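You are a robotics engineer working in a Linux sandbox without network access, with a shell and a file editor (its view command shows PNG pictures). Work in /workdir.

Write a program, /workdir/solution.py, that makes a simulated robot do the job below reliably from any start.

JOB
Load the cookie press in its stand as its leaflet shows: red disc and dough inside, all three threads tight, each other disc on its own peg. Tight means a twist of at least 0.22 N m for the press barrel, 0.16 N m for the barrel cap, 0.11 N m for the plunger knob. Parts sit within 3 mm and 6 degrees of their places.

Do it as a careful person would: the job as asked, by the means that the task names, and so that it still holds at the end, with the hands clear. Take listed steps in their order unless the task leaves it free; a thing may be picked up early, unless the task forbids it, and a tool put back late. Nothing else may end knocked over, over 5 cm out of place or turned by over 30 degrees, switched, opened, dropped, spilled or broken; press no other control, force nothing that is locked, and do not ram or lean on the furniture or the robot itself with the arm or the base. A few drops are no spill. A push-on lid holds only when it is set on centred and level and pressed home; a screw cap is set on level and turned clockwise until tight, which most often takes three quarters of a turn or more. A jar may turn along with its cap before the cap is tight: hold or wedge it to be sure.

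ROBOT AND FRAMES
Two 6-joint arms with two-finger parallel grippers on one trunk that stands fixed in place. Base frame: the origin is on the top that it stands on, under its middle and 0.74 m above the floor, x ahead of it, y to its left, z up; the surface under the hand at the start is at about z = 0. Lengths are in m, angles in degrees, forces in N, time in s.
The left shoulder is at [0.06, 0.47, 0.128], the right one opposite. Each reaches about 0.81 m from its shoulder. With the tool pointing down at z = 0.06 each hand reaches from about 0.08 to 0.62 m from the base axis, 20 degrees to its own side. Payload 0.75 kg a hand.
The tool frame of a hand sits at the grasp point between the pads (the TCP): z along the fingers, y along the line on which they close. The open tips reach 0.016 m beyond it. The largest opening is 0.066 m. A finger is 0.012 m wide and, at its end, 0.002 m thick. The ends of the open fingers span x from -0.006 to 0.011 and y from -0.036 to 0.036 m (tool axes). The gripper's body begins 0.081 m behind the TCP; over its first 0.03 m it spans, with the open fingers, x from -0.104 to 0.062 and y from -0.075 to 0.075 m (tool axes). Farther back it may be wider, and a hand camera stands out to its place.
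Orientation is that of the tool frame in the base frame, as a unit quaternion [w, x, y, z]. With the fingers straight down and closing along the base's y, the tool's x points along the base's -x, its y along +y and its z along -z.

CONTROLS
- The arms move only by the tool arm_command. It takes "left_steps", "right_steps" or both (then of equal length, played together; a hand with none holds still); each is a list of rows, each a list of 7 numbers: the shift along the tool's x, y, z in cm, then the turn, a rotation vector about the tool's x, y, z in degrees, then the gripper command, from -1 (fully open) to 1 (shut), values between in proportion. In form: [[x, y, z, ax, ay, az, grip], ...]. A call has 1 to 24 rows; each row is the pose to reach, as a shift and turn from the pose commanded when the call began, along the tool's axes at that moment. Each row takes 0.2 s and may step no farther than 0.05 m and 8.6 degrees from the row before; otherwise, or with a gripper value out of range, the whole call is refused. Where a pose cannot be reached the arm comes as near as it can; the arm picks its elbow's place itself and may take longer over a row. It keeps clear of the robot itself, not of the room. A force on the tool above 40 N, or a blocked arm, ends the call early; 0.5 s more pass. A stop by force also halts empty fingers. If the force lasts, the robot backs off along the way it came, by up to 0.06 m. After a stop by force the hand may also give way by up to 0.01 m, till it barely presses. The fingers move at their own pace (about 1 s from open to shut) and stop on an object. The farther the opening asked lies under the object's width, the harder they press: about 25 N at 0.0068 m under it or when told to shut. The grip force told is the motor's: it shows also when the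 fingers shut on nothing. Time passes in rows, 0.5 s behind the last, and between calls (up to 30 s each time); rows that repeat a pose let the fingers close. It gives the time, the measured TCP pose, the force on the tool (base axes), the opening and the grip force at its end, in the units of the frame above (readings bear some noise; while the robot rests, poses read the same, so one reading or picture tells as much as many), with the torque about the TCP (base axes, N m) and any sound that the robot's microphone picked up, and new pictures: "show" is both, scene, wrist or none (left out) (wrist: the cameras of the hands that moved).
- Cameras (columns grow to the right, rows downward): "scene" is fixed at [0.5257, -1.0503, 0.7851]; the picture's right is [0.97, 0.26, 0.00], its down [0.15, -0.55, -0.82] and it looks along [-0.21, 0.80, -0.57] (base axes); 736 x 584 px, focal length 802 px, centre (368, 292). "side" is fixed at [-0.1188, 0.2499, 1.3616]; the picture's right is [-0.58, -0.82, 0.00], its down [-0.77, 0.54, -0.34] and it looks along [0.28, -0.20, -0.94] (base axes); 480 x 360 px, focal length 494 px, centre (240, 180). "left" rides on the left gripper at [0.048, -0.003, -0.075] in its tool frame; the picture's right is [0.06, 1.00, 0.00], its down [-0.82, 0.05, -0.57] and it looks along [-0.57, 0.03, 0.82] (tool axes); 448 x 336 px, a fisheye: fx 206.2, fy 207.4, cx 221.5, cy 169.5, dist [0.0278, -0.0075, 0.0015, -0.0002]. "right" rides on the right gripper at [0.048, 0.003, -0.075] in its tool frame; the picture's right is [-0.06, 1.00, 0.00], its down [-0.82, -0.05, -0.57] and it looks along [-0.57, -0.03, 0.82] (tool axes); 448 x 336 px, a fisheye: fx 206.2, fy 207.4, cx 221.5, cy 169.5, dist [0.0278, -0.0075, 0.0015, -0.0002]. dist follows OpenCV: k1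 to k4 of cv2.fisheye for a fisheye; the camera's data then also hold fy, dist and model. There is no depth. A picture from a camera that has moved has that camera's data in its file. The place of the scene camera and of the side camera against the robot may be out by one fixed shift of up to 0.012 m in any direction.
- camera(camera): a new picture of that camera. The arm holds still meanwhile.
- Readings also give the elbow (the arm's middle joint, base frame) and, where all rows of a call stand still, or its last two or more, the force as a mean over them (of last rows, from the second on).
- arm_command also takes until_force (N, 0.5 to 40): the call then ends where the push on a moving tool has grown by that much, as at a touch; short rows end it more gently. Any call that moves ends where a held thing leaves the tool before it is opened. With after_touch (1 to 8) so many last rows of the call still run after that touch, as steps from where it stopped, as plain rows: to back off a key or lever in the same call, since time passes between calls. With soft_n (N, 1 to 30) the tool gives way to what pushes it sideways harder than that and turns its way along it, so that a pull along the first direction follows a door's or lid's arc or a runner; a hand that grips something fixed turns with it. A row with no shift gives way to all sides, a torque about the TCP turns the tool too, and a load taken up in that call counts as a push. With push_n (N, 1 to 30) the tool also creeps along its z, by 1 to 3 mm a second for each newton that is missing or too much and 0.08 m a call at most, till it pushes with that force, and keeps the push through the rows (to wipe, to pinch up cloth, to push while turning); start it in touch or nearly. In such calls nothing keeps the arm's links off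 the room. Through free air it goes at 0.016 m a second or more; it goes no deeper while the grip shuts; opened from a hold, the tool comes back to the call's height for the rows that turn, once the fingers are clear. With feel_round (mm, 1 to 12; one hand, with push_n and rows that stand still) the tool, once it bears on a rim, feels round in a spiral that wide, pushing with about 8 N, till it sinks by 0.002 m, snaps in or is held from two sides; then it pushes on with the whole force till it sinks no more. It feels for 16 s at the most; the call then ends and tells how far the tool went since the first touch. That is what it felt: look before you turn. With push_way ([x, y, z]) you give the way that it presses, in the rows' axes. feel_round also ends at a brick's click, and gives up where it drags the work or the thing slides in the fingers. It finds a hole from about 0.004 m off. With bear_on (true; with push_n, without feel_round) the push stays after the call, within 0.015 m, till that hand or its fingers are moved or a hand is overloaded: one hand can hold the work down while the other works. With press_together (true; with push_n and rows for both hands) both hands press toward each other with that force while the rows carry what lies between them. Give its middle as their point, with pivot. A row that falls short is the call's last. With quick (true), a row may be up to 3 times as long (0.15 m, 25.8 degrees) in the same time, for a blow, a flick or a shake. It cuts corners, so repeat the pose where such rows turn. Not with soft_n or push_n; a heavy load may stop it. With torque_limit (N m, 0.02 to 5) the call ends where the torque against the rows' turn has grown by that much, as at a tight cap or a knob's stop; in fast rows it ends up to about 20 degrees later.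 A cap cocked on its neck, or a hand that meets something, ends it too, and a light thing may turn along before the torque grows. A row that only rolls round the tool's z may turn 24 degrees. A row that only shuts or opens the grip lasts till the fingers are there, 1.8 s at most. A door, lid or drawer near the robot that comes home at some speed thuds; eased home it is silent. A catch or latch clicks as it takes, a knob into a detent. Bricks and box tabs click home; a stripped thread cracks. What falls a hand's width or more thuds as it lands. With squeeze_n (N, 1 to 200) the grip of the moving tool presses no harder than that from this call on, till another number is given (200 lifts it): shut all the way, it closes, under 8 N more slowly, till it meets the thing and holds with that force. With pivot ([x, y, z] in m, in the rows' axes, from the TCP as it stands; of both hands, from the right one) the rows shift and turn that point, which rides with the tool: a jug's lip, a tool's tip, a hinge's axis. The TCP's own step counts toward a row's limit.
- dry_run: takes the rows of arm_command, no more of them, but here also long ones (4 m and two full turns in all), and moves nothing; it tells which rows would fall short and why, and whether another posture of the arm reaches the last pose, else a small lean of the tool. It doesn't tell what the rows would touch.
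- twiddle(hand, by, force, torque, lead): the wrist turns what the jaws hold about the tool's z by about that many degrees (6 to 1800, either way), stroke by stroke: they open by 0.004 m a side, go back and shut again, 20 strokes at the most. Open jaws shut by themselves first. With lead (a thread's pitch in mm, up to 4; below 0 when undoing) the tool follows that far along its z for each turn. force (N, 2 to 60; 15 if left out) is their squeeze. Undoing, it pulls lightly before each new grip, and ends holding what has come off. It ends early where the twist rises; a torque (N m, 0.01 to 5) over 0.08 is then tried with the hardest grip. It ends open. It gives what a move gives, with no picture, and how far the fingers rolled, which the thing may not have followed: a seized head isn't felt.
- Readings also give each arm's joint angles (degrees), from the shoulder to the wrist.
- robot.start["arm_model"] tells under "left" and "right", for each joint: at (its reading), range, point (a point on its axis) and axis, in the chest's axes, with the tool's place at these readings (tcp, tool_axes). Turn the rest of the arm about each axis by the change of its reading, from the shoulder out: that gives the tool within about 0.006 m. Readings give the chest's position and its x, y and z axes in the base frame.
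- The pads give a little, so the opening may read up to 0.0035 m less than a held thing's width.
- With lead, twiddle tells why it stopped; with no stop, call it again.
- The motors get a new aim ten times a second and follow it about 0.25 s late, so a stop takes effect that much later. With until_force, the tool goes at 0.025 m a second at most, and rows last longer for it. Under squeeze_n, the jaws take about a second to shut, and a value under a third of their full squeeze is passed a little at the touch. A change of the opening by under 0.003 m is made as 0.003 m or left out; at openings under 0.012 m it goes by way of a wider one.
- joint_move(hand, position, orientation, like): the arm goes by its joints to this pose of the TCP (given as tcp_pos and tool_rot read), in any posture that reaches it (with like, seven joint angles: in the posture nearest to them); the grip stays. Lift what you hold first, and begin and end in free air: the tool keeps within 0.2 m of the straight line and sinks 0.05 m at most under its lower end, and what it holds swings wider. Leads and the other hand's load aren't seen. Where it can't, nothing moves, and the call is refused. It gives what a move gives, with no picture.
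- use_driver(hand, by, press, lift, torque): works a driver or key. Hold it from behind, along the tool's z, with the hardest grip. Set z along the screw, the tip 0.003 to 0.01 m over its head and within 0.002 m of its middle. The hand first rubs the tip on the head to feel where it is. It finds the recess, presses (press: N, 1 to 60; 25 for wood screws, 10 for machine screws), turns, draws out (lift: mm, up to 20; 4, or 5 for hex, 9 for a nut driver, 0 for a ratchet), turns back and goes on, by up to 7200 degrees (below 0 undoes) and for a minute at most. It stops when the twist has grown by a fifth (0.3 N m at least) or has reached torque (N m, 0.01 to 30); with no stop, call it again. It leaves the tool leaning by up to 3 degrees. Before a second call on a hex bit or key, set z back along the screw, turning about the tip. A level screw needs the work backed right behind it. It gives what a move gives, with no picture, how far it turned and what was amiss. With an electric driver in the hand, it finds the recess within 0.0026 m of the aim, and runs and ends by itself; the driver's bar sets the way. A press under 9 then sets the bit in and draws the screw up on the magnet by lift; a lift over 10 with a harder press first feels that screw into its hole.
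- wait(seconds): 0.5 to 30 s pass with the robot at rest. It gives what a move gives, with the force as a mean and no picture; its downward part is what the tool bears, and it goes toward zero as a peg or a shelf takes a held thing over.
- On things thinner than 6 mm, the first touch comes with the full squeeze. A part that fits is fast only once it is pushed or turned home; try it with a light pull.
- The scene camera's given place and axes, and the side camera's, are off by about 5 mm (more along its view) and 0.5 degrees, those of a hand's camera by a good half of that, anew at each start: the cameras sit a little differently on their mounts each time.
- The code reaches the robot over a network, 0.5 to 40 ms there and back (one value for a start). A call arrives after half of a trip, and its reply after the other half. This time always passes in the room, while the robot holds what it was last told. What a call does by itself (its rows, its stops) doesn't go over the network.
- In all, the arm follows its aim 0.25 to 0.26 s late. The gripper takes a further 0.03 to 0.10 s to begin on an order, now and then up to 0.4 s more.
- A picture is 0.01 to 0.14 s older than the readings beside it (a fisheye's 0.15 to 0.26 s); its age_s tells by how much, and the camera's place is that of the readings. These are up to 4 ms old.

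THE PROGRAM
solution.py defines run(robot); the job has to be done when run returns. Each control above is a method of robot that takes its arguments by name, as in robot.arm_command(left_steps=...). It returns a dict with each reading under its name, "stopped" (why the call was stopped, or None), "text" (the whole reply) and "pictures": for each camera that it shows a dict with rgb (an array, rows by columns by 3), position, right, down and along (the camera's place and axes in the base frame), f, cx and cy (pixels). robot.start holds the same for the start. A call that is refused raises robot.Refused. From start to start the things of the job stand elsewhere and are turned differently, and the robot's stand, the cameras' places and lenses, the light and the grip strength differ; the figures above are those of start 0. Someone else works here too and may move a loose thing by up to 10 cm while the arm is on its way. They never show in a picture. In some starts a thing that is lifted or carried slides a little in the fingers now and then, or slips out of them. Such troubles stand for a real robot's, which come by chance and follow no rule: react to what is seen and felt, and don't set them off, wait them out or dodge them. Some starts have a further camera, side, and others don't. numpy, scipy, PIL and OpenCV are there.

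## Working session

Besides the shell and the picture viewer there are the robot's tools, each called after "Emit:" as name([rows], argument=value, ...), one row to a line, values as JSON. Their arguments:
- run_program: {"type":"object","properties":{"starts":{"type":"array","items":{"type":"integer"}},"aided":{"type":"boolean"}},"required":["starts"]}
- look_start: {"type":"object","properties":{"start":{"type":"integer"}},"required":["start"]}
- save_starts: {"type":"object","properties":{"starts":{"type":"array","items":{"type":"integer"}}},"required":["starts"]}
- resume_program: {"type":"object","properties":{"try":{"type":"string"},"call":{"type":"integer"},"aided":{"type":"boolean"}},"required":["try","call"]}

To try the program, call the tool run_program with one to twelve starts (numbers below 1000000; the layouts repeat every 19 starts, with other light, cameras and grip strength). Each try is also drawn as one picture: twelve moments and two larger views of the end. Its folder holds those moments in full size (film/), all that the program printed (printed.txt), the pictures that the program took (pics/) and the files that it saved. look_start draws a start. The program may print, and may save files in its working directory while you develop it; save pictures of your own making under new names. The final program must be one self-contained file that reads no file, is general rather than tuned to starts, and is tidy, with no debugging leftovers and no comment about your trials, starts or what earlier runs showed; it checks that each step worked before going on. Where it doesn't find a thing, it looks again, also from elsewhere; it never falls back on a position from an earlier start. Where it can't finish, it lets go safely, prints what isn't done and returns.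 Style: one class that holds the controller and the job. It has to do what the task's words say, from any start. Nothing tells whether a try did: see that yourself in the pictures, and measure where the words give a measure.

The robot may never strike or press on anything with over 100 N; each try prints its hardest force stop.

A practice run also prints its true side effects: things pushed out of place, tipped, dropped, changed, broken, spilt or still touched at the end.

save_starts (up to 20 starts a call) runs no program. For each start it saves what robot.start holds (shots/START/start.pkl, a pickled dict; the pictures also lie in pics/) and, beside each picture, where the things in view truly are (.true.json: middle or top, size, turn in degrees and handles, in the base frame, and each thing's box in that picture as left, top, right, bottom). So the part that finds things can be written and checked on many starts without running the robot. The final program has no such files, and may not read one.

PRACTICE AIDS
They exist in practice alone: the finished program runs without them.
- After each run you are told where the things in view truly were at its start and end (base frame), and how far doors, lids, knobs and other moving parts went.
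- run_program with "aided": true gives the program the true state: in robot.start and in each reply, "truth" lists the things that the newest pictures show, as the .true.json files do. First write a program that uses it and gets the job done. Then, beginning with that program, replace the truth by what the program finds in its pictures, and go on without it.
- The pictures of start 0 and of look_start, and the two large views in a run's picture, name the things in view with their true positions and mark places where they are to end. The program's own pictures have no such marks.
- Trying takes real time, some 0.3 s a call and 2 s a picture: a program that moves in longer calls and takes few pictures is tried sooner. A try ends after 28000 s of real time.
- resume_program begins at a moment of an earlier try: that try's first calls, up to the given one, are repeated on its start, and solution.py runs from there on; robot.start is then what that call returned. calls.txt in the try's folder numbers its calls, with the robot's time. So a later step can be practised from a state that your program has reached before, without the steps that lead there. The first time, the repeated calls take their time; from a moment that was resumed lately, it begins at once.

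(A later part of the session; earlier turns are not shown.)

```bash
cd /workdir && wc -l src/*.py && cat src/a_head.py && cat src/c_motion.py
```

```text
  205 src/a_head.py
  278 src/b_vision.py
   51 src/b_vision2.py
  356 src/c_motion.py
  144 src/d_see.py
  178 src/d_see2.py
   24 src/e_hands.py
  274 src/e_hands2.py
  153 src/f_screw.py
   74 src/g_job.py
    4 src/z_run.py
 1741 total
"""Load the cookie press as its leaflet shows.

The leaflet's order is: nose ring into the stand, red disc into the ring, barrel, dough,
plunger, cap, knob, and last the blue, green and yellow discs onto their pegs.

The arms' readings are some degrees off, so each arm first calibrates itself on the stand,
whose shape is known. Parts are then found and measured with the hand cameras. Lengths are
in metres and angles in radians; poses are 4 x 4 matrices in the base frame.
"""
from contextlib import suppress
from itertools import product
from types import SimpleNamespace

import cv2
import numpy as np
from scipy.optimize import least_squares
from scipy.spatial.transform import Rotation

DEG = np.pi / 180
UP = np.array([0.0, 0.0, 1.0])

# The arm: its six joints among the seven that are read, and its gripper.
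JOINTS = [0, 1, 3, 4, 5, 6]
OPENING = 0.066
PAD = np.array([0.004, 0, 0.010])
TURNING_PAD = np.array([0.001, 0, 0.010])
CAMERA = np.array([0.048, 0, -0.075])
LEAST_BEND = 9 * DEG
# How far each joint rests from its aim after a falling and after a rising move: with no load,
# and for each metre of the lever on which the arm's weight acts.
BARE_LAG = np.array([[0.2, 0.2, 0.55, 0.2, 0.3, 0.25], [-0.2, -0.28, -0.03, -0.25, -0.18, -0.25]]) * DEG
LOAD_LAG = np.array([[0, 4.3, 1.7, 3.5, 3.8, 0], [0, 1.5, 0, 3.5, 0.4, 0]]) * DEG
# Spheres (x, y, z, radius) in the tool frame; a finger's y counts from its pad.
FINGER_SPHERES = np.array([[4, 2, 10, 4], [2, 7, -8, 9], [0, 13, -28, 16], [8, 17, -50, 20], [-14, 17, -55, 18]]) / 1e3
BODY_SPHERES = np.array([[-6, y, -98, 28] for y in (-50, -25, 0, 25, 50)] + [
    [49, 0, -78, 15], [-85, 0, -112, 31], [-48, 0, -125, 25], [0, 0, -145, 40], [0, 0, -195, 40]]) / 1e3
FINGER_OUTLINE = np.array([[9, 0, 15], [-1, 0, 15], [-27, 7, -52], [-32, 8, -75], [-32, 90, -80], [20, 90, -80],
                           [25, 32, -57], [27, 26, -44], [19.5, 25, -37.5]]) / 1e3
MAST_SPHERES = np.array([[0, 0, 20, 55], [0, 0, 70, 45]] + [[-0.3 * z, 0, 90 + z, 28] for z in range(20, 420, 30)]) / 1e3

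# The stand, with x from its well to its end peg.
STAND_HALF = np.array([0.115, 0.065])
STAND_TOP = 0.026
WELL_X, WELL_RADIUS, WELL_FLOOR = -0.068, 0.032, 0.022
BOSS_RADIUS, BOSS_TOP, PEG_TOP = 0.014, 0.0365, 0.055
PEGS = {"blue": (0.012, 0.032), "green": (0.012, -0.032), "yellow": (0.076, 0.0)}

# The parts, in the leaflet's order. A part's frame sits in the middle of its foot, with z along
# its axis. The pads take it at `grip`, where it is `width` wide, and part to `opening` to let go.
# Over the table, its foot meets what receives it at `rim`, is let go at `release` and rests at `seat`.
PARTS = {name: SimpleNamespace(receiver=receiver, **dict(zip(
    ("radius", "height", "grip", "width", "opening", "rim", "release", "seat"), np.array(sizes) / 1e3)))
    for name, receiver, *sizes in (
        ("ring", "stand", 31, 20, 14, 62, 66, 26, 22, 22),
        ("red", "ring", 26, 6, 8, 52, 58, 42, 41, 25),
        ("barrel", "ring", 26.5, 100, 65, 53, 66, 42, 36, 36),
        ("dough", "barrel", 21.5, 60, 52, 41, 56, 131, 91, 31),
        ("plunger", "barrel", 23, 90, 68, 12, 40, 131, 91, 91),
        ("cap", "barrel", 31, 17, 9, 62, 66, 131, 124, 124),
        ("knob", "plunger", 20, 31, 21, 40, 56, 181, 177, 177),
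        ("blue", "stand", 26, 6, 5, 52, 58, 55, 38, 38),
        ("green", "stand", 26, 6, 5, 52, 58, 55, 38, 38),
        ("yellow", "stand", 26, 6, 5, 52, 58, 55, 38, 38))}
# The turned parts' outlines, as radius and height in mm from foot to top.
PROFILES = {
    "dough": [(18, 0), (21.2, 2.5), (21.3, 57.5), (18, 60)],
    "plunger": [(23, 0), (23, 7), (5.8, 7.5), (5.8, 75.5), (3.6, 77.5), (3.6, 88.5), (2.6, 89.6)],
    "cap": [(30.4, 0), (30.4, 16), (29.6, 17)],
    "knob": [(10.4, 0), (10.5, 9), (18.4, 14), (19.9, 24), (15.8, 29.8)],
    **{name: [(25.2, 0), (25.9, 1), (25.9, 5), (25.2, 6)] for name in ("red", *PEGS)}}
SAUCER_FLOOR, DRAINER_TOP = 0.004, 0.013
DOUGH_SQUEEZE = 4
# The cap's foot is at this height when its hole meets the tip of the plunger's rod.
ROD_ENTRY = 0.167

# While one hand turns a part by `grip` till a mean of its wrist's `readings` is `torque`, which allows for
# the joints' friction, the other keeps `base` from turning along, at `height`. Tight, the part rests at `seat`.
THREADS = {
    "barrel": SimpleNamespace(grip=0.085, turns=1.5, seat=0.031, torque=0.33, readings=3, base="ring", height=0.038,
                              pad=PAD, leans=(45, 55, 65)),
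    "cap": SimpleNamespace(grip=0.009, turns=1.5, seat=0.119, torque=0.3, readings=3, base="barrel", height=0.085,
                           pad=PAD, leans=(70, 78, 85)),
    "knob": SimpleNamespace(grip=0.021, turns=6.0, seat=0.170, torque=0.055, readings=8, base="plunger", height=0.151,
                            pad=PAD - 0.004 * UP, leans=(85, -85))}
RUNNING_TORQUE = 0.33

# How far a first guess may be off, as three shifts and three turns: for a thing that lies loose, seen from afar or
# from near, one that sits in the stand, one just put there that is upright or cocked, and one between the pads (tool axes).
AFAR = (0.005, 0.005, 1e-4, 1e-4, 1e-4, 0.1)
NEAR = (0.005, 0.005, 0.001, 1e-4, 1e-4, 0.1)
SEATED = (0.003, 0.003, 0.0007, 0.01, 0.01, 1e-4)
UPRIGHT = (0.001, 0.001, 0.004, 0.005, 0.005, 1e-4)
COCKED = (0.001, 0.001, 0.004, 0.06, 0.06, 1e-4)
GRIPPED = (0.002, 0.0005, 0.002, 0.01, 0.08, 0.01)

# The leaflet leans away from the robot; its frame sits in the middle of its foot.
LEAFLET_HALF_WIDTH, LEAFLET_DEPTH, LEAFLET_HEIGHT = 0.21, 0.193, 0.265

# The parts of the table on which things are looked for: least and greatest x and y.
TABLE = np.array([[-0.04, -0.46], [0.66, 0.52]])
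LEAFLET_AREA = np.array([[0.33, -0.22], [0.65, 0.22]])
# How far ahead and to either side the arms may go.
ROOM = (0.73, 0.59)


class Trouble(Exception):
    """A step did not go as planned."""


# ---------------------------------------------------------------- geometry

def pose(position=(0, 0, 0), rotation=None):
    result = np.eye(4)
    result[:3, 3] = position
    if rotation is not None:
        result[:3, :3] = rotation
    return result


def turn(vector):
    """Rotation matrix of a rotation vector."""
    return cv2.Rodrigues(np.asarray(vector, float))[0]


def turn_y(angle):
    c, s = np.cos(angle), np.sin(angle)
    return np.array([[c, 0, s], [0, 1, 0], [-s, 0, c]])


def turn_z(angle):
    c, s = np.cos(angle), np.sin(angle)
    return np.array([[c, -s, 0], [s, c, 0], [0, 0, 1]])


def nudge(x):
    """Pose of a shift x[:3] and a rotation vector x[3:]."""
    return pose(x[:3], turn(x[3:]))


def as_nudge(frame):
    return np.r_[frame[:3, 3], Rotation.from_matrix(frame[:3, :3]).as_rotvec()]


def inverse(frame):
    return pose(-frame[:3, :3].T @ frame[:3, 3], frame[:3, :3].T)


def apply(frame, points):
    return np.asarray(points) @ frame[:3, :3].T + frame[:3, 3]


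def shifted(frame, shift):
    return pose(frame[:3, 3] + shift, frame[:3, :3])


def heading(vector):
    return np.arctan2(vector[1], vector[0])


def length(vector):
    return np.linalg.norm(vector, axis=-1)


def wrapped(angle):
    return (angle + np.pi) % (2 * np.pi) - np.pi


def pointing(yaw, pitch=0.0):
    """Tool axes with the fingers down, leaning by `pitch` toward the heading `yaw`."""
    return turn_z(yaw) @ turn_y(np.pi - pitch)


def grasp_frame(height, lean, pad=PAD):
    """A part's frame in the tool frame, when the pads hold it at `height` and lean from its axis."""
    axes = pointing(0, lean)
    return inverse(pose(height * UP - axes @ pad, axes))


def on_table(x, y, yaw=0.0, z=0.0):
    return pose((x, y, z), turn_z(yaw))


def about(point, vector):
    """The motion that turns everything about a point by a rotation vector."""
    return pose(point, turn(vector)) @ pose(-point)


def middle(name, frame):
    return apply(frame, PARTS[name].height / 2 * UP)


def tilt(frame):
    return np.arccos(np.clip(frame[2, 2], -1, 1))


END_FOR_END = pose(PARTS["barrel"].height * UP, turn_y(np.pi))


def resting_poses(name):
    """The ways in which a loose part may rest over the origin, each with the headings that differ."""
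    part = PARTS[name]
    if name == "barrel":
        return [(pose((-part.height / 2, 0, part.radius), turn_y(np.pi / 2)), np.arange(0, 180, 7.5) * DEG)]
    heights = (SAUCER_FLOOR, 0) if name == "dough" else (DRAINER_TOP, 0) if name == "red" or name in PEGS else (0,)
    return [(pose(z * UP), (0,)) for z in heights]


class CookiePressLoader:
    """Drives both arms through the job."""

    def __init__(self, robot):
        self.robot = robot
        self.arms = [self.describe_arm(name, robot.start) for name in ("left", "right")]
        self.reply = None
        self.note(robot.start)
        self.stand = None
        self.leaflet = None
        self.places = {}
        self.placed = []
        self.tight = []
        self.turns = dict.fromkeys(THREADS, 0.0)
        self.lost = set()
        self.trays = []
        self.rails = np.zeros(2)
        self.barrel_end_known = False

    # ------------------------------------------------------------ kinematics
    # Joint angles here are true ones: the readings plus the offsets that calibration finds.

    @staticmethod
    def describe_arm(name, start):
        model = start["arm_model"][name]
        points = np.array(model["point"])
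        upper = points[3] - points[1]
        side = np.sign(points[1][1])
        sign = np.where([1, 0, 0, 1, 0, 1], np.sign(model["axis"][0][2]), 1)
        return SimpleNamespace(
            name=name, side=side, sign=sign, shoulder=points[1] + np.round(start["chest position"], 3),
            upper=length(upper), crank=np.arccos(upper[2] / length(upper)) - model["at"][1] * DEG,
            fore=length(points[5] - points[3]), hand=length(model["tcp"] - points[5]),
            limits=np.sort(np.array(model["range"])[JOINTS] * DEG * sign[:, None], axis=1),
            offsets=np.zeros(6), mount=np.zeros(6), calibrated=False, learnt_lag=np.zeros((2, 6)),
            read=None, aim=None, gap=OPENING, grip=-1.0, held=None, grasp=None, view=None)

    @staticmethod
    def chain(arm, q):
        """The elbow, the wrist and the tool's pose."""
        swing = turn_z(q[0])
        elbow = arm.shoulder + arm.upper * (swing @ turn_y(q[1] + arm.crank))[:, 2]
        fore = swing @ turn_y(q[1] + q[2])
        wrist = elbow + arm.fore * fore[:, 2]
        axes = fore @ turn_z(q[3]) @ turn_y(q[4]) @ turn_z(q[5])
        return elbow, wrist, pose(wrist + arm.hand * axes[:, 2], axes)

    def forward(self, arm, q):
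        return self.chain(arm, q)[2]

    @staticmethod
    def reach(arm, bend=LEAST_BEND):
        return np.sqrt(arm.upper ** 2 + arm.fore ** 2 + 2 * arm.upper * arm.fore * np.cos(bend))

    @staticmethod
    def wrist_joints(arm, wrist):
        """The first three joint angles that put the wrist at a point within reach."""
        way = wrist - arm.shoulder
        bend = np.arccos(np.clip((way @ way - arm.upper ** 2 - arm.fore ** 2) / (2 * arm.upper * arm.fore), -1, 1))
        lean = np.arctan2(length(way[:2]), way[2]) - np.arctan2(arm.fore * np.sin(bend), arm.upper + arm.fore * np.cos(bend))
        return np.array([heading(way), lean - arm.crank, bend + arm.crank])

    def solve(self, arm, tool, near=None, bend=LEAST_BEND):
        """Joint angles for a tool pose, in the posture nearest to `near`; None if there are none."""
        wrist = tool[:3, 3] - arm.hand * tool[:3, 2]
        if length(wrist - arm.shoulder) > self.reach(arm, bend) + 1e-9:
            return None
        first = self.wrist_joints(arm, wrist)
        rest = (turn_z(first[0]) @ turn_y(first[1] + first[2])).T @ tool[:3, :3]
        roll, pitch, spin = heading(rest[:, 2]), np.arccos(np.clip(rest[2, 2], -1, 1)), np.arctan2(rest[2, 1], -rest[2, 0])
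        postures = [np.r_[first, roll, pitch, spin], np.r_[first, wrapped(roll + np.pi), -pitch, wrapped(spin + np.pi)]]
        near = np.zeros(6) if near is None else near
        q = min(postures, key=lambda each: abs(each[3] - near[3]))
        return q if (np.abs(q - arm.offsets - arm.limits.mean(1)) < np.ptp(arm.limits, axis=1) / 2 - 2 * DEG).all() else None

    def lag(self, arm, q):
        """How far weight and friction leave each joint from its aim, after a falling and a rising move."""
        def height(q):
            elbow, wrist, tool = self.chain(arm, q)
            return 0.3 * elbow[2] + 0.2 * wrist[2] + 0.5 * tool[2, 3]

        levers = np.array([height(q) - height(q + 1e-4 * e) for e in np.eye(6)]) / 1e-4
        return BARE_LAG + LOAD_LAG * levers + arm.learnt_lag

    def joints(self, arm):
        return arm.read + arm.offsets

    def tool(self, arm):
        return self.forward(arm, self.joints(arm))

    def other(self, arm):
        return self.arms[arm is self.arms[0]]

    # ------------------------------------------------------------ talking to the robot

    def note(self, reply):
        """Take in a reply's readings; the tool's position sharpens the rounded joint angles."""
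        self.reply = reply
        for arm in self.arms:
            q = np.array(reply[arm.name + "_joint angles"])[JOINTS] * DEG * arm.sign
            at = self.forward(arm, q)[:3, 3]
            slopes = np.stack([(self.forward(arm, q + 1e-5 * e)[:3, 3] - at) / 1e-5 for e in np.eye(6)], axis=1)
            arm.read = q + slopes.T @ np.linalg.solve(slopes @ slopes.T + 0.02 * np.eye(3), reply[arm.name + "_tcp_pos"] - at)
            arm.gap = reply[arm.name + "_finger_gap"]
            if arm.aim is None:
                arm.aim = arm.read - self.lag(arm, arm.read).mean(0)
        for arm in self.arms:
            if arm.held and arm.gap < 0.6 * PARTS[arm.held].width:
                name, arm.held = arm.held, None
                self.lose(name)
                raise Trouble(f"the {name} part slipped from the fingers")
            if arm.held:
                self.places[arm.held] = self.tool(arm) @ arm.grasp

    def lose(self, name):
        """Note that a part has to be looked for, first on the table under its last place."""
        self.lost.add(name)
        self.places[name] = on_table(*self.places[name][:2, 3])

    def send(self, arm, aims, **options):
        """Play joint aims, in the readings' terms, as rows. Returns why they ended early, or None."""
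        fine = [arm.aim]
        for q in aims:
            step = as_nudge(inverse(self.forward(arm, fine[-1])) @ self.forward(arm, q))
            fine.extend(np.linspace(fine[-1], q, 2 + int(max(length(step[:3]) / 0.04, length(step[3:]) / (7.5 * DEG))))[1:])
        for first in range(1, len(fine), 24):
            batch = fine[first:first + 24]
            origin = inverse(self.forward(arm, arm.aim))
            steps = [as_nudge(origin @ self.forward(arm, q)) for q in batch]
            rows = [[*(100 * step[:3]).tolist(), *(step[3:] / DEG).tolist(), arm.grip] for step in steps]
            reply = self.robot.arm_command(**{arm.name + "_steps": rows}, **options)
            ended = reply["stopped"] or ("out of reach" if "out of reach" in reply["text"] else None)
            arm.aim = None if ended else batch[-1]
            self.note(reply)
            if ended:
                return ended
        return None

    def follow(self, arm, path, free=True, **options):
        """Move through true joint angles, aiming each joint ahead by its friction.

        In free air the friction is learnt from where the joints come to rest.
        """
        aims, aim, at, rising = [], arm.aim, arm.read, np.full(6, -1)
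        for q in path:
            q = q - arm.offsets
            moves = np.abs(q - at) > np.array([0.025, 0.025, 0.04, 0.08, 0.06, 0.25]) * DEG
            rising = np.where(moves, q > at, rising)
            aim = np.where(moves, q - self.lag(arm, q)[rising, np.arange(6)], aim)
            at = np.where(moves, q, at)
            aims.append(aim)
        ended = self.send(arm, aims + aims[-1:], **options)
        if free and ended:
            raise Trouble(f"the {arm.name} arm was stopped: {ended}")
        if free:
            joints = np.flatnonzero(rising >= 0)
            arm.learnt_lag[rising[joints], joints] += 0.8 * (arm.read - at)[joints]
            arm.learnt_lag = np.clip(arm.learnt_lag, -1.5 * DEG, 1.5 * DEG)
        return ended

    def straight(self, arm, q, goal, step=0.02):
        """Joint angles along a straight line of the tool from `q` to a pose; None if out of reach."""
        start = self.forward(arm, q)
        way = as_nudge(inverse(start) @ goal)
        count = int(np.ceil(max(length(way[:3]) / step, length(way[3:]) / (5 * DEG), 1)))
        path = [q]
        for k in range(1, count + 1):
            path.append(self.solve(arm, start @ nudge(way * k / count), path[-1], bend=0.5 * LEAST_BEND))
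            if path[-1] is None or np.abs(path[-1] - path[-2]).max() > 25 * DEG:
                return None
        return path[1:]

    def glide(self, arm, goal, step=0.02, free=True):
        path = self.straight(arm, self.joints(arm), goal, step)
        if path is None:
            raise Trouble(f"the {arm.name} arm cannot reach {goal[:3, 3].round(3)}")
        return self.follow(arm, path, free)

    def miss(self, arm, goal, point=(0, 0, 0)):
        """Where a point that rides with the tool is, against where it would be at the goal."""
        return apply(self.tool(arm), point) - apply(goal, point)

    def settle(self, arm, goal, within=0.0007, point=(0, 0, 0), back=0.012 * UP):
        """Bring a point of the tool to rest at its goal; its height counts less.

        Small corrections make the joints stick and jump, so each new try backs off and comes in again.
        """
        for attempt in range(6):
            path = [self.joints(arm)]
            if attempt or (self.miss(arm, goal) @ back < 0.5 * back @ back):
                path += self.straight(arm, path[0], shifted(goal, back)) or []
                path.append(path[-1])
            approach = self.straight(arm, path[-1], goal, 0.005)
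            if approach is None:
                raise Trouble(f"the {arm.name} arm cannot reach {goal[:3, 3].round(3)}")
            self.follow(arm, path[1:] + approach)
            if length(self.miss(arm, goal, point) * (1, 1, 0.3)) < within * (1 + 0.15 * attempt):
                break

    def press(self, arm, depth):
        """Aim lower by `depth`, whatever the tool is touching."""
        q = self.joints(arm)
        lower = self.solve(arm, shifted(self.tool(arm), -depth * UP), q, bend=0)
        self.send(arm, [arm.aim + (0 if lower is None else lower - q)] * 2)

    def sink(self, arm, goal, step=0.005):
        """Go down to a pose, and press on a little if the tool stays high. Returns how high it stays."""
        if self.miss(arm, goal)[2] > 0.004:
            self.glide(arm, goal, step, free=False)
        for _ in range(3):
            if 0.001 < self.miss(arm, goal)[2] < 0.008:
                self.press(arm, min(self.miss(arm, goal)[2], 0.002))
        return self.miss(arm, goal)[2]

    def swing(self, arm, q, splits=2):
        """Go to joint angles by the joints; this also tells exactly where the arm is aimed."""
        if q is None:
            raise Trouble(f"the {arm.name} arm's goal is out of its reach")
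        arm.learnt_lag[:] = 0
        aim = q - arm.offsets - self.lag(arm, q)[(q > self.joints(arm)).astype(int), np.arange(6)]
        tool = self.forward(arm, aim)
        try:
            reply = self.robot.joint_move(
                hand=arm.name, position=tool[:3, 3].tolist(),
                orientation=np.roll(Rotation.from_matrix(tool[:3, :3]).as_quat(), 1).tolist(),
                like=np.insert(aim * arm.sign / DEG, 2, 0).tolist())
        except self.robot.Refused:
            if splits:
                for stop in ((self.joints(arm) + q) / 2, q):
                    self.swing(arm, stop, splits - 1)
            else:
                self.follow(arm, [q])
            return
        arm.aim = None
        self.note(reply)
        if reply["stopped"] or np.abs(self.joints(arm) - q).max() > 20 * DEG:
            raise Trouble(f"the {arm.name} arm did not arrive: {reply['stopped']}")
        arm.aim = aim

    def set_fingers(self, arm, gap, squeeze=200):
        arm.grip = float(np.clip(1 - 2 * gap / OPENING, -1, 1))
        return self.send(arm, [arm.aim] * 4, squeeze_n=squeeze)

    # ------------------------------------------------------------ keeping clear

    def spheres(self, arm, q, gap=None):
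        """Spheres that cover the arm, the hand and what it holds."""
        elbow, wrist, tool = self.chain(arm, q)
        finger = FINGER_SPHERES + (0, (arm.gap if gap is None else gap) / 2, 0, 0)
        local = [BODY_SPHERES, np.stack([finger, finger * (1, -1, 1, 1)], axis=1).reshape(-1, 4)]
        if arm.held:
            part = PARTS[arm.held]
            heights = np.linspace(0.008, part.height - 0.008, 1 + int(part.height / 0.025))
            rim = circle(part.radius - 0.008, 0, None, count=8).points
            points = apply(arm.grasp, (rim + heights[:, None, None] * UP).reshape(-1, 3))
            local.append(np.c_[points, np.full(len(points), 0.009)])
        local = np.vstack(local)
        corner = arm.shoulder + arm.upper * (turn_z(q[0]) @ turn_y(q[1]))[:, 2]
        return np.vstack([np.r_[corner, 0.02], np.c_[np.linspace(elbow, wrist, 8)[:-1], np.full(7, 0.04)],
                          np.c_[apply(tool, local[:, :3]), local[:, 3]]])

    def clearance(self, arm, path, ignore=(), gap=None, landing=False):
        """For each posture of a path, the least distance of the arm from the room and the robot.

        When `landing`, the fingertips and what they hold may come down to the table or the stand.
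        """
        own = np.array([self.spheres(arm, q, gap) for q in path])
        excused = 0.02 * landing * (own[..., 3] < 0.01)
        points, other = own[..., :3], self.other(arm)

        def from_box(frame, half, top):
            local = apply(inverse(frame), points)
            return length(np.maximum(np.abs(local) - (*half, top), 0))

        def from_post(centre, radius, top):
            return np.hypot(np.maximum(length(points[..., :2] - centre[:2]) - radius, 0), np.maximum(points[..., 2] - top, 0))

        rooms = [points[..., 2] + excused, ROOM[0] - points[..., 0], ROOM[1] - np.abs(points[..., 1])]
        for each in self.arms:
            rooms += [from_post(each.shoulder, 0.105, 0.015), from_post(each.shoulder, 0.07, 0.15)]
        balls = MAST_SPHERES if "arm" in ignore else np.vstack([MAST_SPHERES, self.spheres(other, self.joints(other))])
        rooms.append((length(points[:, :, None] - balls[:, :3]) - balls[:, 3]).min(-1))
        ahead, aside, up = np.moveaxis(apply(inverse(on_table(0.42, 0) if self.leaflet is None else self.leaflet), points), -1, 0)
        before = (up * LEAFLET_DEPTH - ahead * LEAFLET_HEIGHT) / np.hypot(LEAFLET_DEPTH, LEAFLET_HEIGHT)
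        beside = 0 if self.leaflet is None else np.maximum(np.abs(aside) - LEAFLET_HALF_WIDTH, 0)
        rooms.append(np.hypot(np.maximum(np.maximum(before, up - LEAFLET_HEIGHT), 0), beside))
        rooms.append(np.maximum(points[..., 1] - TABLE[0, 1] + 0.04, points[..., 2] - 0.16))
        if not self.places:
            rooms.append(points[..., 2] - 0.09)
        if self.stand is not None and "stand" not in ignore:
            rooms.append(from_box(self.stand, STAND_HALF, STAND_TOP) + excused)
            rooms += [from_post(apply(self.stand, (*peg, 0)), BOSS_RADIUS, PEG_TOP)
                      for name, peg in PEGS.items() if name not in ignore]
        for name, frame in self.places.items():
            if name not in ignore and name != arm.held:
                part = PARTS[name]
                local = apply(inverse(frame), points)
                beyond = np.abs(local[..., 2] - part.height / 2) - part.height / 2
                rooms.append(np.hypot(np.maximum(length(local[..., :2]) - part.radius, 0), np.maximum(beyond, 0)))
        return (np.min(rooms, axis=0) - own[..., 3]).min(1)

    def raised(self, arm, q, rise, tuck=0.0):
        """A posture with the wrist higher by `rise`, and drawn in by `tuck` or as far as that needs."""
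        way = self.chain(arm, q)[1] - arm.shoulder + rise * UP
        out = min(length(way[:2]) - tuck, np.sqrt(max(self.reach(arm) ** 2 - way[2] ** 2, 0)))
        first = self.wrist_joints(arm, arm.shoulder + turn_z(q[0]) @ (max(out, 0.15), 0, way[2]))
        pitch = q[4] + (q[1] + q[2] - first[1] - first[2]) * np.cos(q[3])
        return np.r_[first, q[3], np.clip(pitch, *(arm.limits[4] + (6 * DEG, -6 * DEG))), q[5]]

    def travel(self, arm, goal, margin=0.025):
        """Go to a posture: up, across and down, as low as keeps clear of everything.

        Loose parts may have been moved, so a long way leads over the tallest of them.
        """
        if goal is None:
            raise Trouble(f"the {arm.name} arm's goal is out of its reach")
        start = self.joints(arm)
        first, last = (self.forward(arm, q)[:3, 3] for q in (start, goal))
        heights = first[2], last[2]
        tops = [frame[2, 3] + PARTS[name].height * frame[2, 2] + 0.03 * np.sin(tilt(frame)) + 0.015
                for name, frame in self.places.items() if name != arm.held and not self.on_stand(frame)]
        floor = max(tops, default=0) if length((last - first)[:2]) > 0.05 else 0
        ends = np.minimum(self.clearance(arm, [start, goal]) - 0.004, margin)
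        best, route = -np.inf, None
        for tuck, level in [(t, z) for t in (0, 0.08) for z in (0.0, 0.09, 0.13, 0.17, 0.21, 0.25, 0.3, 0.35)]:
            up, down = ([self.raised(arm, q, max(level - z, 0) * share, tuck * share ** 2)
                         for share in np.linspace(0, 1, 2 + int((max(level - z, 0) + 2 * tuck) / 0.025))]
                        for q, z in zip((start, goal), heights))
            across = np.linspace(up[-1], down[-1], 3 + int(length(up[-1] - down[-1]) / (4 * DEG)))
            travelled = np.array([self.forward(arm, q)[:3, 3] for q in across])
            wanted = np.minimum(np.minimum(ends[0] + 0.3 * length(travelled - first), ends[1] + 0.3 * length(travelled - last)), margin)
            lowest = min((self.spheres(arm, q) @ (0, 0, 1, -1)).min() for q in across)
            spare = min((self.clearance(arm, across) - wanted).min(), self.clearance(arm, up).min() - ends[0],
                        self.clearance(arm, down).min() - ends[1], 0.1 * (lowest - floor))
            if spare > best:
                best, route = spare, (up, down)
            if spare >= 0:
                break
        if best < -0.6 * margin:
            raise Trouble(f"the {arm.name} arm has no clear way")
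        up, down = route
        if np.abs(up[-1] - start).max() > DEG:
            self.follow(arm, up[1:])
        parts = 1 + int(abs(down[-1][0] - up[-1][0]) / (60 * DEG))
        for q in np.linspace(up[-1], down[-1], parts + 1)[1:]:
            self.swing(arm, q)
        if np.abs(down[-1] - goal).max() > DEG:
            self.follow(arm, down[-2::-1])

    def park(self, arm):
        """Draw an arm back to its own side of the table."""
        q = self.solve(arm, pose(arm.shoulder + (0.22, -0.06 * arm.side, 0.14), pointing(-15 * DEG * arm.side)))
        if np.abs(q - self.joints(arm)).max() > 5 * DEG:
            self.travel(arm, q)
```

```bash
cd /workdir && cat src/f_screw.py && cat t57.py
```

```text
    # ------------------------------------------------------------ screwing

    def sweeps(self, arm, name):
        """For a hand that turns a part: each lean with its postures in clockwise order, None where there is none."""
        frame = pose(self.places[name][:3, 3])
        for lean in np.array([0, 12, 22, 35]) * DEG:
            grasp = grasp_frame(THREADS[name].grip, lean, TURNING_PAD)
            spins = self.bearing(arm, frame[:3, 3]) + np.arange(160, -161, -10) * DEG
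            tools = [frame @ on_table(0, 0, spin) @ inverse(grasp) for spin in spins]
            postures = [self.solve(arm, tool) if self.solve(arm, shifted(tool, 0.035 * UP)) is not None else None for tool in tools]
            postures = [q if q is not None and abs(q[4]) > 20 * DEG
                        and self.clearance(arm, [q], ["arm", *self.placed], OPENING)[0] > 0.01 else None for q in postures]
            yield lean, postures

    def holds(self, arm, name):
        """The ways in which a hand can come in from the side and hold a thread's base."""
        thread = THREADS[name]
        frame = on_table(*self.places[name][:2, 3])
        for lean, aside in product(thread.leans, np.arange(-75, 76, 15) * DEG):
            yaw = self.bearing(arm, frame[:3, 3]) + aside
            tool = frame @ on_table(0, 0, yaw + np.pi * (lean < 0)) @ inverse(grasp_frame(thread.height, lean * DEG, thread.pad))
            back = turn_z(yaw) @ (-0.06, 0, 0.01)
            path = [self.solve(arm, shifted(tool, share * back)) for share in (0, 0.5, 1)]
            if all(q is not None for q in path) and np.ptp(path, axis=0).max() < 45 * DEG:
                room = self.clearance(arm, path, ["arm", thread.base, "red", "dough"], PARTS[thread.base].opening, True).min()
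                cost = 0.5 * abs(path[0][3]) + 6 * max(20 * DEG - abs(path[0][4]), 0) + 150 * max(0.012 - room, 0)
                if room > 0.001:
                    yield SimpleNamespace(arm=arm, tool=tool, back=back, q=path[0], cost=cost)

    def choose_screwing(self, name):
        """The holding hand's way in, and the turning hand's first posture and stroke beside it."""
        best = SimpleNamespace(cost=np.inf)
        for arm in self.arms:
            holds = list(self.holds(self.other(arm), name))
            for lean, postures in self.sweeps(arm, name):
                spheres = [None if q is None else self.spheres(arm, q, OPENING) for q in postures]
                for hold in holds:
                    others = self.spheres(hold.arm, hold.q, PARTS[THREADS[name].base].opening)
                    first = None
                    for k, own in enumerate(spheres):
                        if own is None or (length(own[:, None, :3] - others[:, :3]) - own[:, 3:] - others[:, 3]).min() < 0.01:
                            first = None
                        elif first is None or np.abs(postures[k] - postures[k - 1]).max() > 25 * DEG:
                            first = k
                        elif k - first > 4 and (cost := hold.cost + 4 * lean + 25 / (k - first)) < best.cost:
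                            best = SimpleNamespace(cost=cost, arm=arm, hold=hold, q=postures[first], stroke=(k - first) * 10 * DEG)
        if np.isinf(best.cost):
            raise Trouble(f"the hands cannot get at the {name} part together")
        return best

    def wind_up(self, arm, name, path, pushing):
        """Turn on step by step till the wrist feels the twist that is wanted.

        A stop on torque is of no use here: the hand runs past it and comes back, which loosens the thread.
        """
        thread = THREADS[name]
        twists = [0] * thread.readings
        for q in path:
            self.follow(arm, [q], free=False)
            twists.append(self.reply[arm.name + "_wrist_torque"][2])
            if np.mean(twists[-thread.readings:]) > (RUNNING_TORQUE if pushing else thread.torque):
                return True
        return False

    def stroke(self, arm, holder, name, tool, angle, manner):
        """Grip a part and turn it clockwise: "run" it down briskly, "wind" it up, or "push" on it while winding.

        Returns whether the twist ended the stroke.
        """
        thread = THREADS[name]
        pitch = (PARTS[name].seat - thread.seat) / thread.turns / (2 * np.pi)
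        if self.sink(arm, tool) > 0.004:
            raise Trouble(f"the fingers do not get round the {name} part")
        self.set_fingers(arm, 0)
        before = self.tool(arm)
        self.press(arm, 0.002)
        self.set_fingers(holder, 0)
        for hand, part in ((arm, name), (holder, thread.base)):
            if abs(hand.gap - PARTS[part].width + 0.001) > 0.004:
                raise Trouble(f"the {hand.name} hand does not hold the {part} part")
        axis, path = apply(before, (0, 0, TURNING_PAD[2])), [self.joints(arm)]
        for turned in np.linspace(0, angle, 2 + int(angle / ((7 if manner == "run" else 4) * DEG)))[1:]:
            push = np.interp(turned / DEG, (0, 30, 100), (0, 0.01, 0.023)) if manner == "push" else 0
            goal = shifted(about(axis, -turned * UP) @ before, -(0.002 + pitch * turned + push) * UP)
            q = self.solve(arm, goal, path[-1], bend=0.5 * LEAST_BEND)
            if q is None or np.abs(q - path[-1]).max() > 25 * DEG:
                break
            path.append(q)
        if manner == "run":
            ended = "torque" in (self.follow(arm, path[1:], free=False, torque_limit=RUNNING_TORQUE) or "")
        else:
            ended = self.wind_up(arm, name, path[1:], manner == "push")
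        turned = (heading(before[:3, 1]) - heading(self.tool(arm)[:3, 1]) + 10 * DEG) % (2 * np.pi) - 10 * DEG
        self.turns[name] += turned / (2 * np.pi)
        self.set_fingers(holder, PARTS[thread.base].opening)
        self.set_fingers(arm, OPENING)
        return ended

    def screw(self, name):
        """Bring one hand in to hold a thread's base while the other turns the part tight."""
        thread, mark = THREADS[name], "barrel" if name == "barrel" else "cap"
        plan = self.choose_screwing(name)
        arm, holder = plan.arm, plan.hold.arm
        self.park(arm)
        self.set_fingers(arm, OPENING)
        self.set_fingers(holder, PARTS[thread.base].opening)
        planned = self.places[name][:3, 3].copy()
        view = self.view_stand(holder, np.array([WELL_X, 0, thread.height]), (30, 15, 45, 0))
        shift = np.r_[self.sight_placed(view, mark) - planned[:2], 0]
        if length(shift) > 0.008:
            raise Trouble(f"the {mark} part has moved")
        hold = shifted(plan.hold.tool, shift)
        self.travel(holder, self.solve(holder, shifted(hold, plan.hold.back)))
        try:
            for share in (0.7, 0):
                self.settle(holder, shifted(hold, share * plan.hold.back), back=0.2 * plan.hold.back)
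            self.turn_tight(arm, holder, name, mark, plan.q, inverse(self.forward(arm, plan.q)) @ pose(planned), plan.stroke)
        finally:
            self.set_fingers(holder, PARTS[thread.base].opening)
            self.set_fingers(arm, OPENING)
            self.lift(arm, 0.03)
            self.glide(holder, shifted(hold, plan.hold.back), 0.01, free=False)
        self.places[name] = self.home(name, thread.seat)
        self.tight.append(name)

    def turn_tight(self, arm, holder, name, mark, q, grasp, angle):
        """Run a part down its thread stroke by stroke, and wind it up when it is near its seat.

        The plunger's thin rod slips in the holding hand before the knob is tight, so the knob gets
        two more strokes with a growing push: then the dough holds the plunger's head as well.
        """
        thread, part = THREADS[name], PARTS[name]
        low = part.height - thread.grip + 0.012
        self.travel(arm, self.solve(arm, shifted(pose(self.places[name][:3, 3]) @ inverse(grasp), (low + 0.012) * UP), q))
        manners = ["run", "wind"] + ["push"] * 2 * (name == "knob")
        for _ in range(3 + len(manners) + int(max(thread.turns - self.turns[name], 0) * 2 * np.pi / angle)):
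            left = (thread.turns - self.turns[name]) * 2 * np.pi
            if manners[0] == "run" and left < 30 * DEG:
                del manners[0]
            axis = self.sight_placed(self.without(self.look(arm), [name] if name != mark else []), mark)
            foot = np.interp(self.turns[name], (0, thread.turns), (part.seat, thread.seat))
            self.places[name] = on_table(*axis, z=self.stand[2, 3] + foot)
            tool = self.places[name] @ inverse(grasp)
            self.settle(arm, shifted(tool, low * UP), 0.0007 if name == "cap" else 0.0012)
            wanted = left - 12 * DEG if manners[0] == "run" else 100 * DEG
            if self.stroke(arm, holder, name, tool, min(angle, wanted), manners[0]) or manners[0] == "push":
                del manners[0]
            self.lift(arm, low + 0.012 - self.miss(arm, tool)[2])
            if not manners:
                return
            self.swing(arm, self.solve(arm, shifted(tool, (low + 0.012) * UP), q))
        raise Trouble(f"the {name} part does not come tight")
from lib2 import *
import core
def ck(run,start,tag):
    d,n,T=pickle.load(open(f'runs/{run:03d}_start{start}/ck_{tag}.pkl','rb')); c=CookiePressLoader.__new__(CookiePressLoader); vars(c).update(d); return c
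def setq(arm,q): arm.read=q-arm.offsets; arm.aim=arm.read
def parked(c,arm): return c.solve(arm, pose(arm.shoulder + (0.22, -0.06 * arm.side, 0.14), pointing(-15 * DEG * arm.side)))
def why(c,arm,q):
    loc={}
    def tr(f,e,a):
        if f.f_code.co_name=='clearance':
            def t2(f,e,a):
                if e=='return': loc.update(f.f_locals)
                return t2
            return t2
    sys.settrace(tr); r=c.clearance(arm,[q])[0]; sys.settrace(None)
    R=np.array([x[0] for x in loc['rooms']])-loc['own'][0,:,3]; k,j=np.unravel_index(R.argmin(),R.shape); return f'{r*1e3:.0f}(room{k},sph{j})'
if __name__=='__main__':
  for s,name in((13,'cap'),(10,'knob')):
    c=ck(67,s,name)
    for a in c.arms: setq(a,parked(c,a)); a.gap=.066
    R=c.arms[1]; print(c.places[name][:3,3])
    for h in sorted(c.holds(R,name),key=lambda h:h.cost)[:4]:
        R.gap=PARTS[THREADS[name].base].opening; g=c.solve(R,shifted(h.tool,h.back)); print(round(h.cost,2),(g/DEG).round(),[why(c,R,c.raised(R,g,z)) for z in(0,.025,.05,.075,.1,.15)])
```

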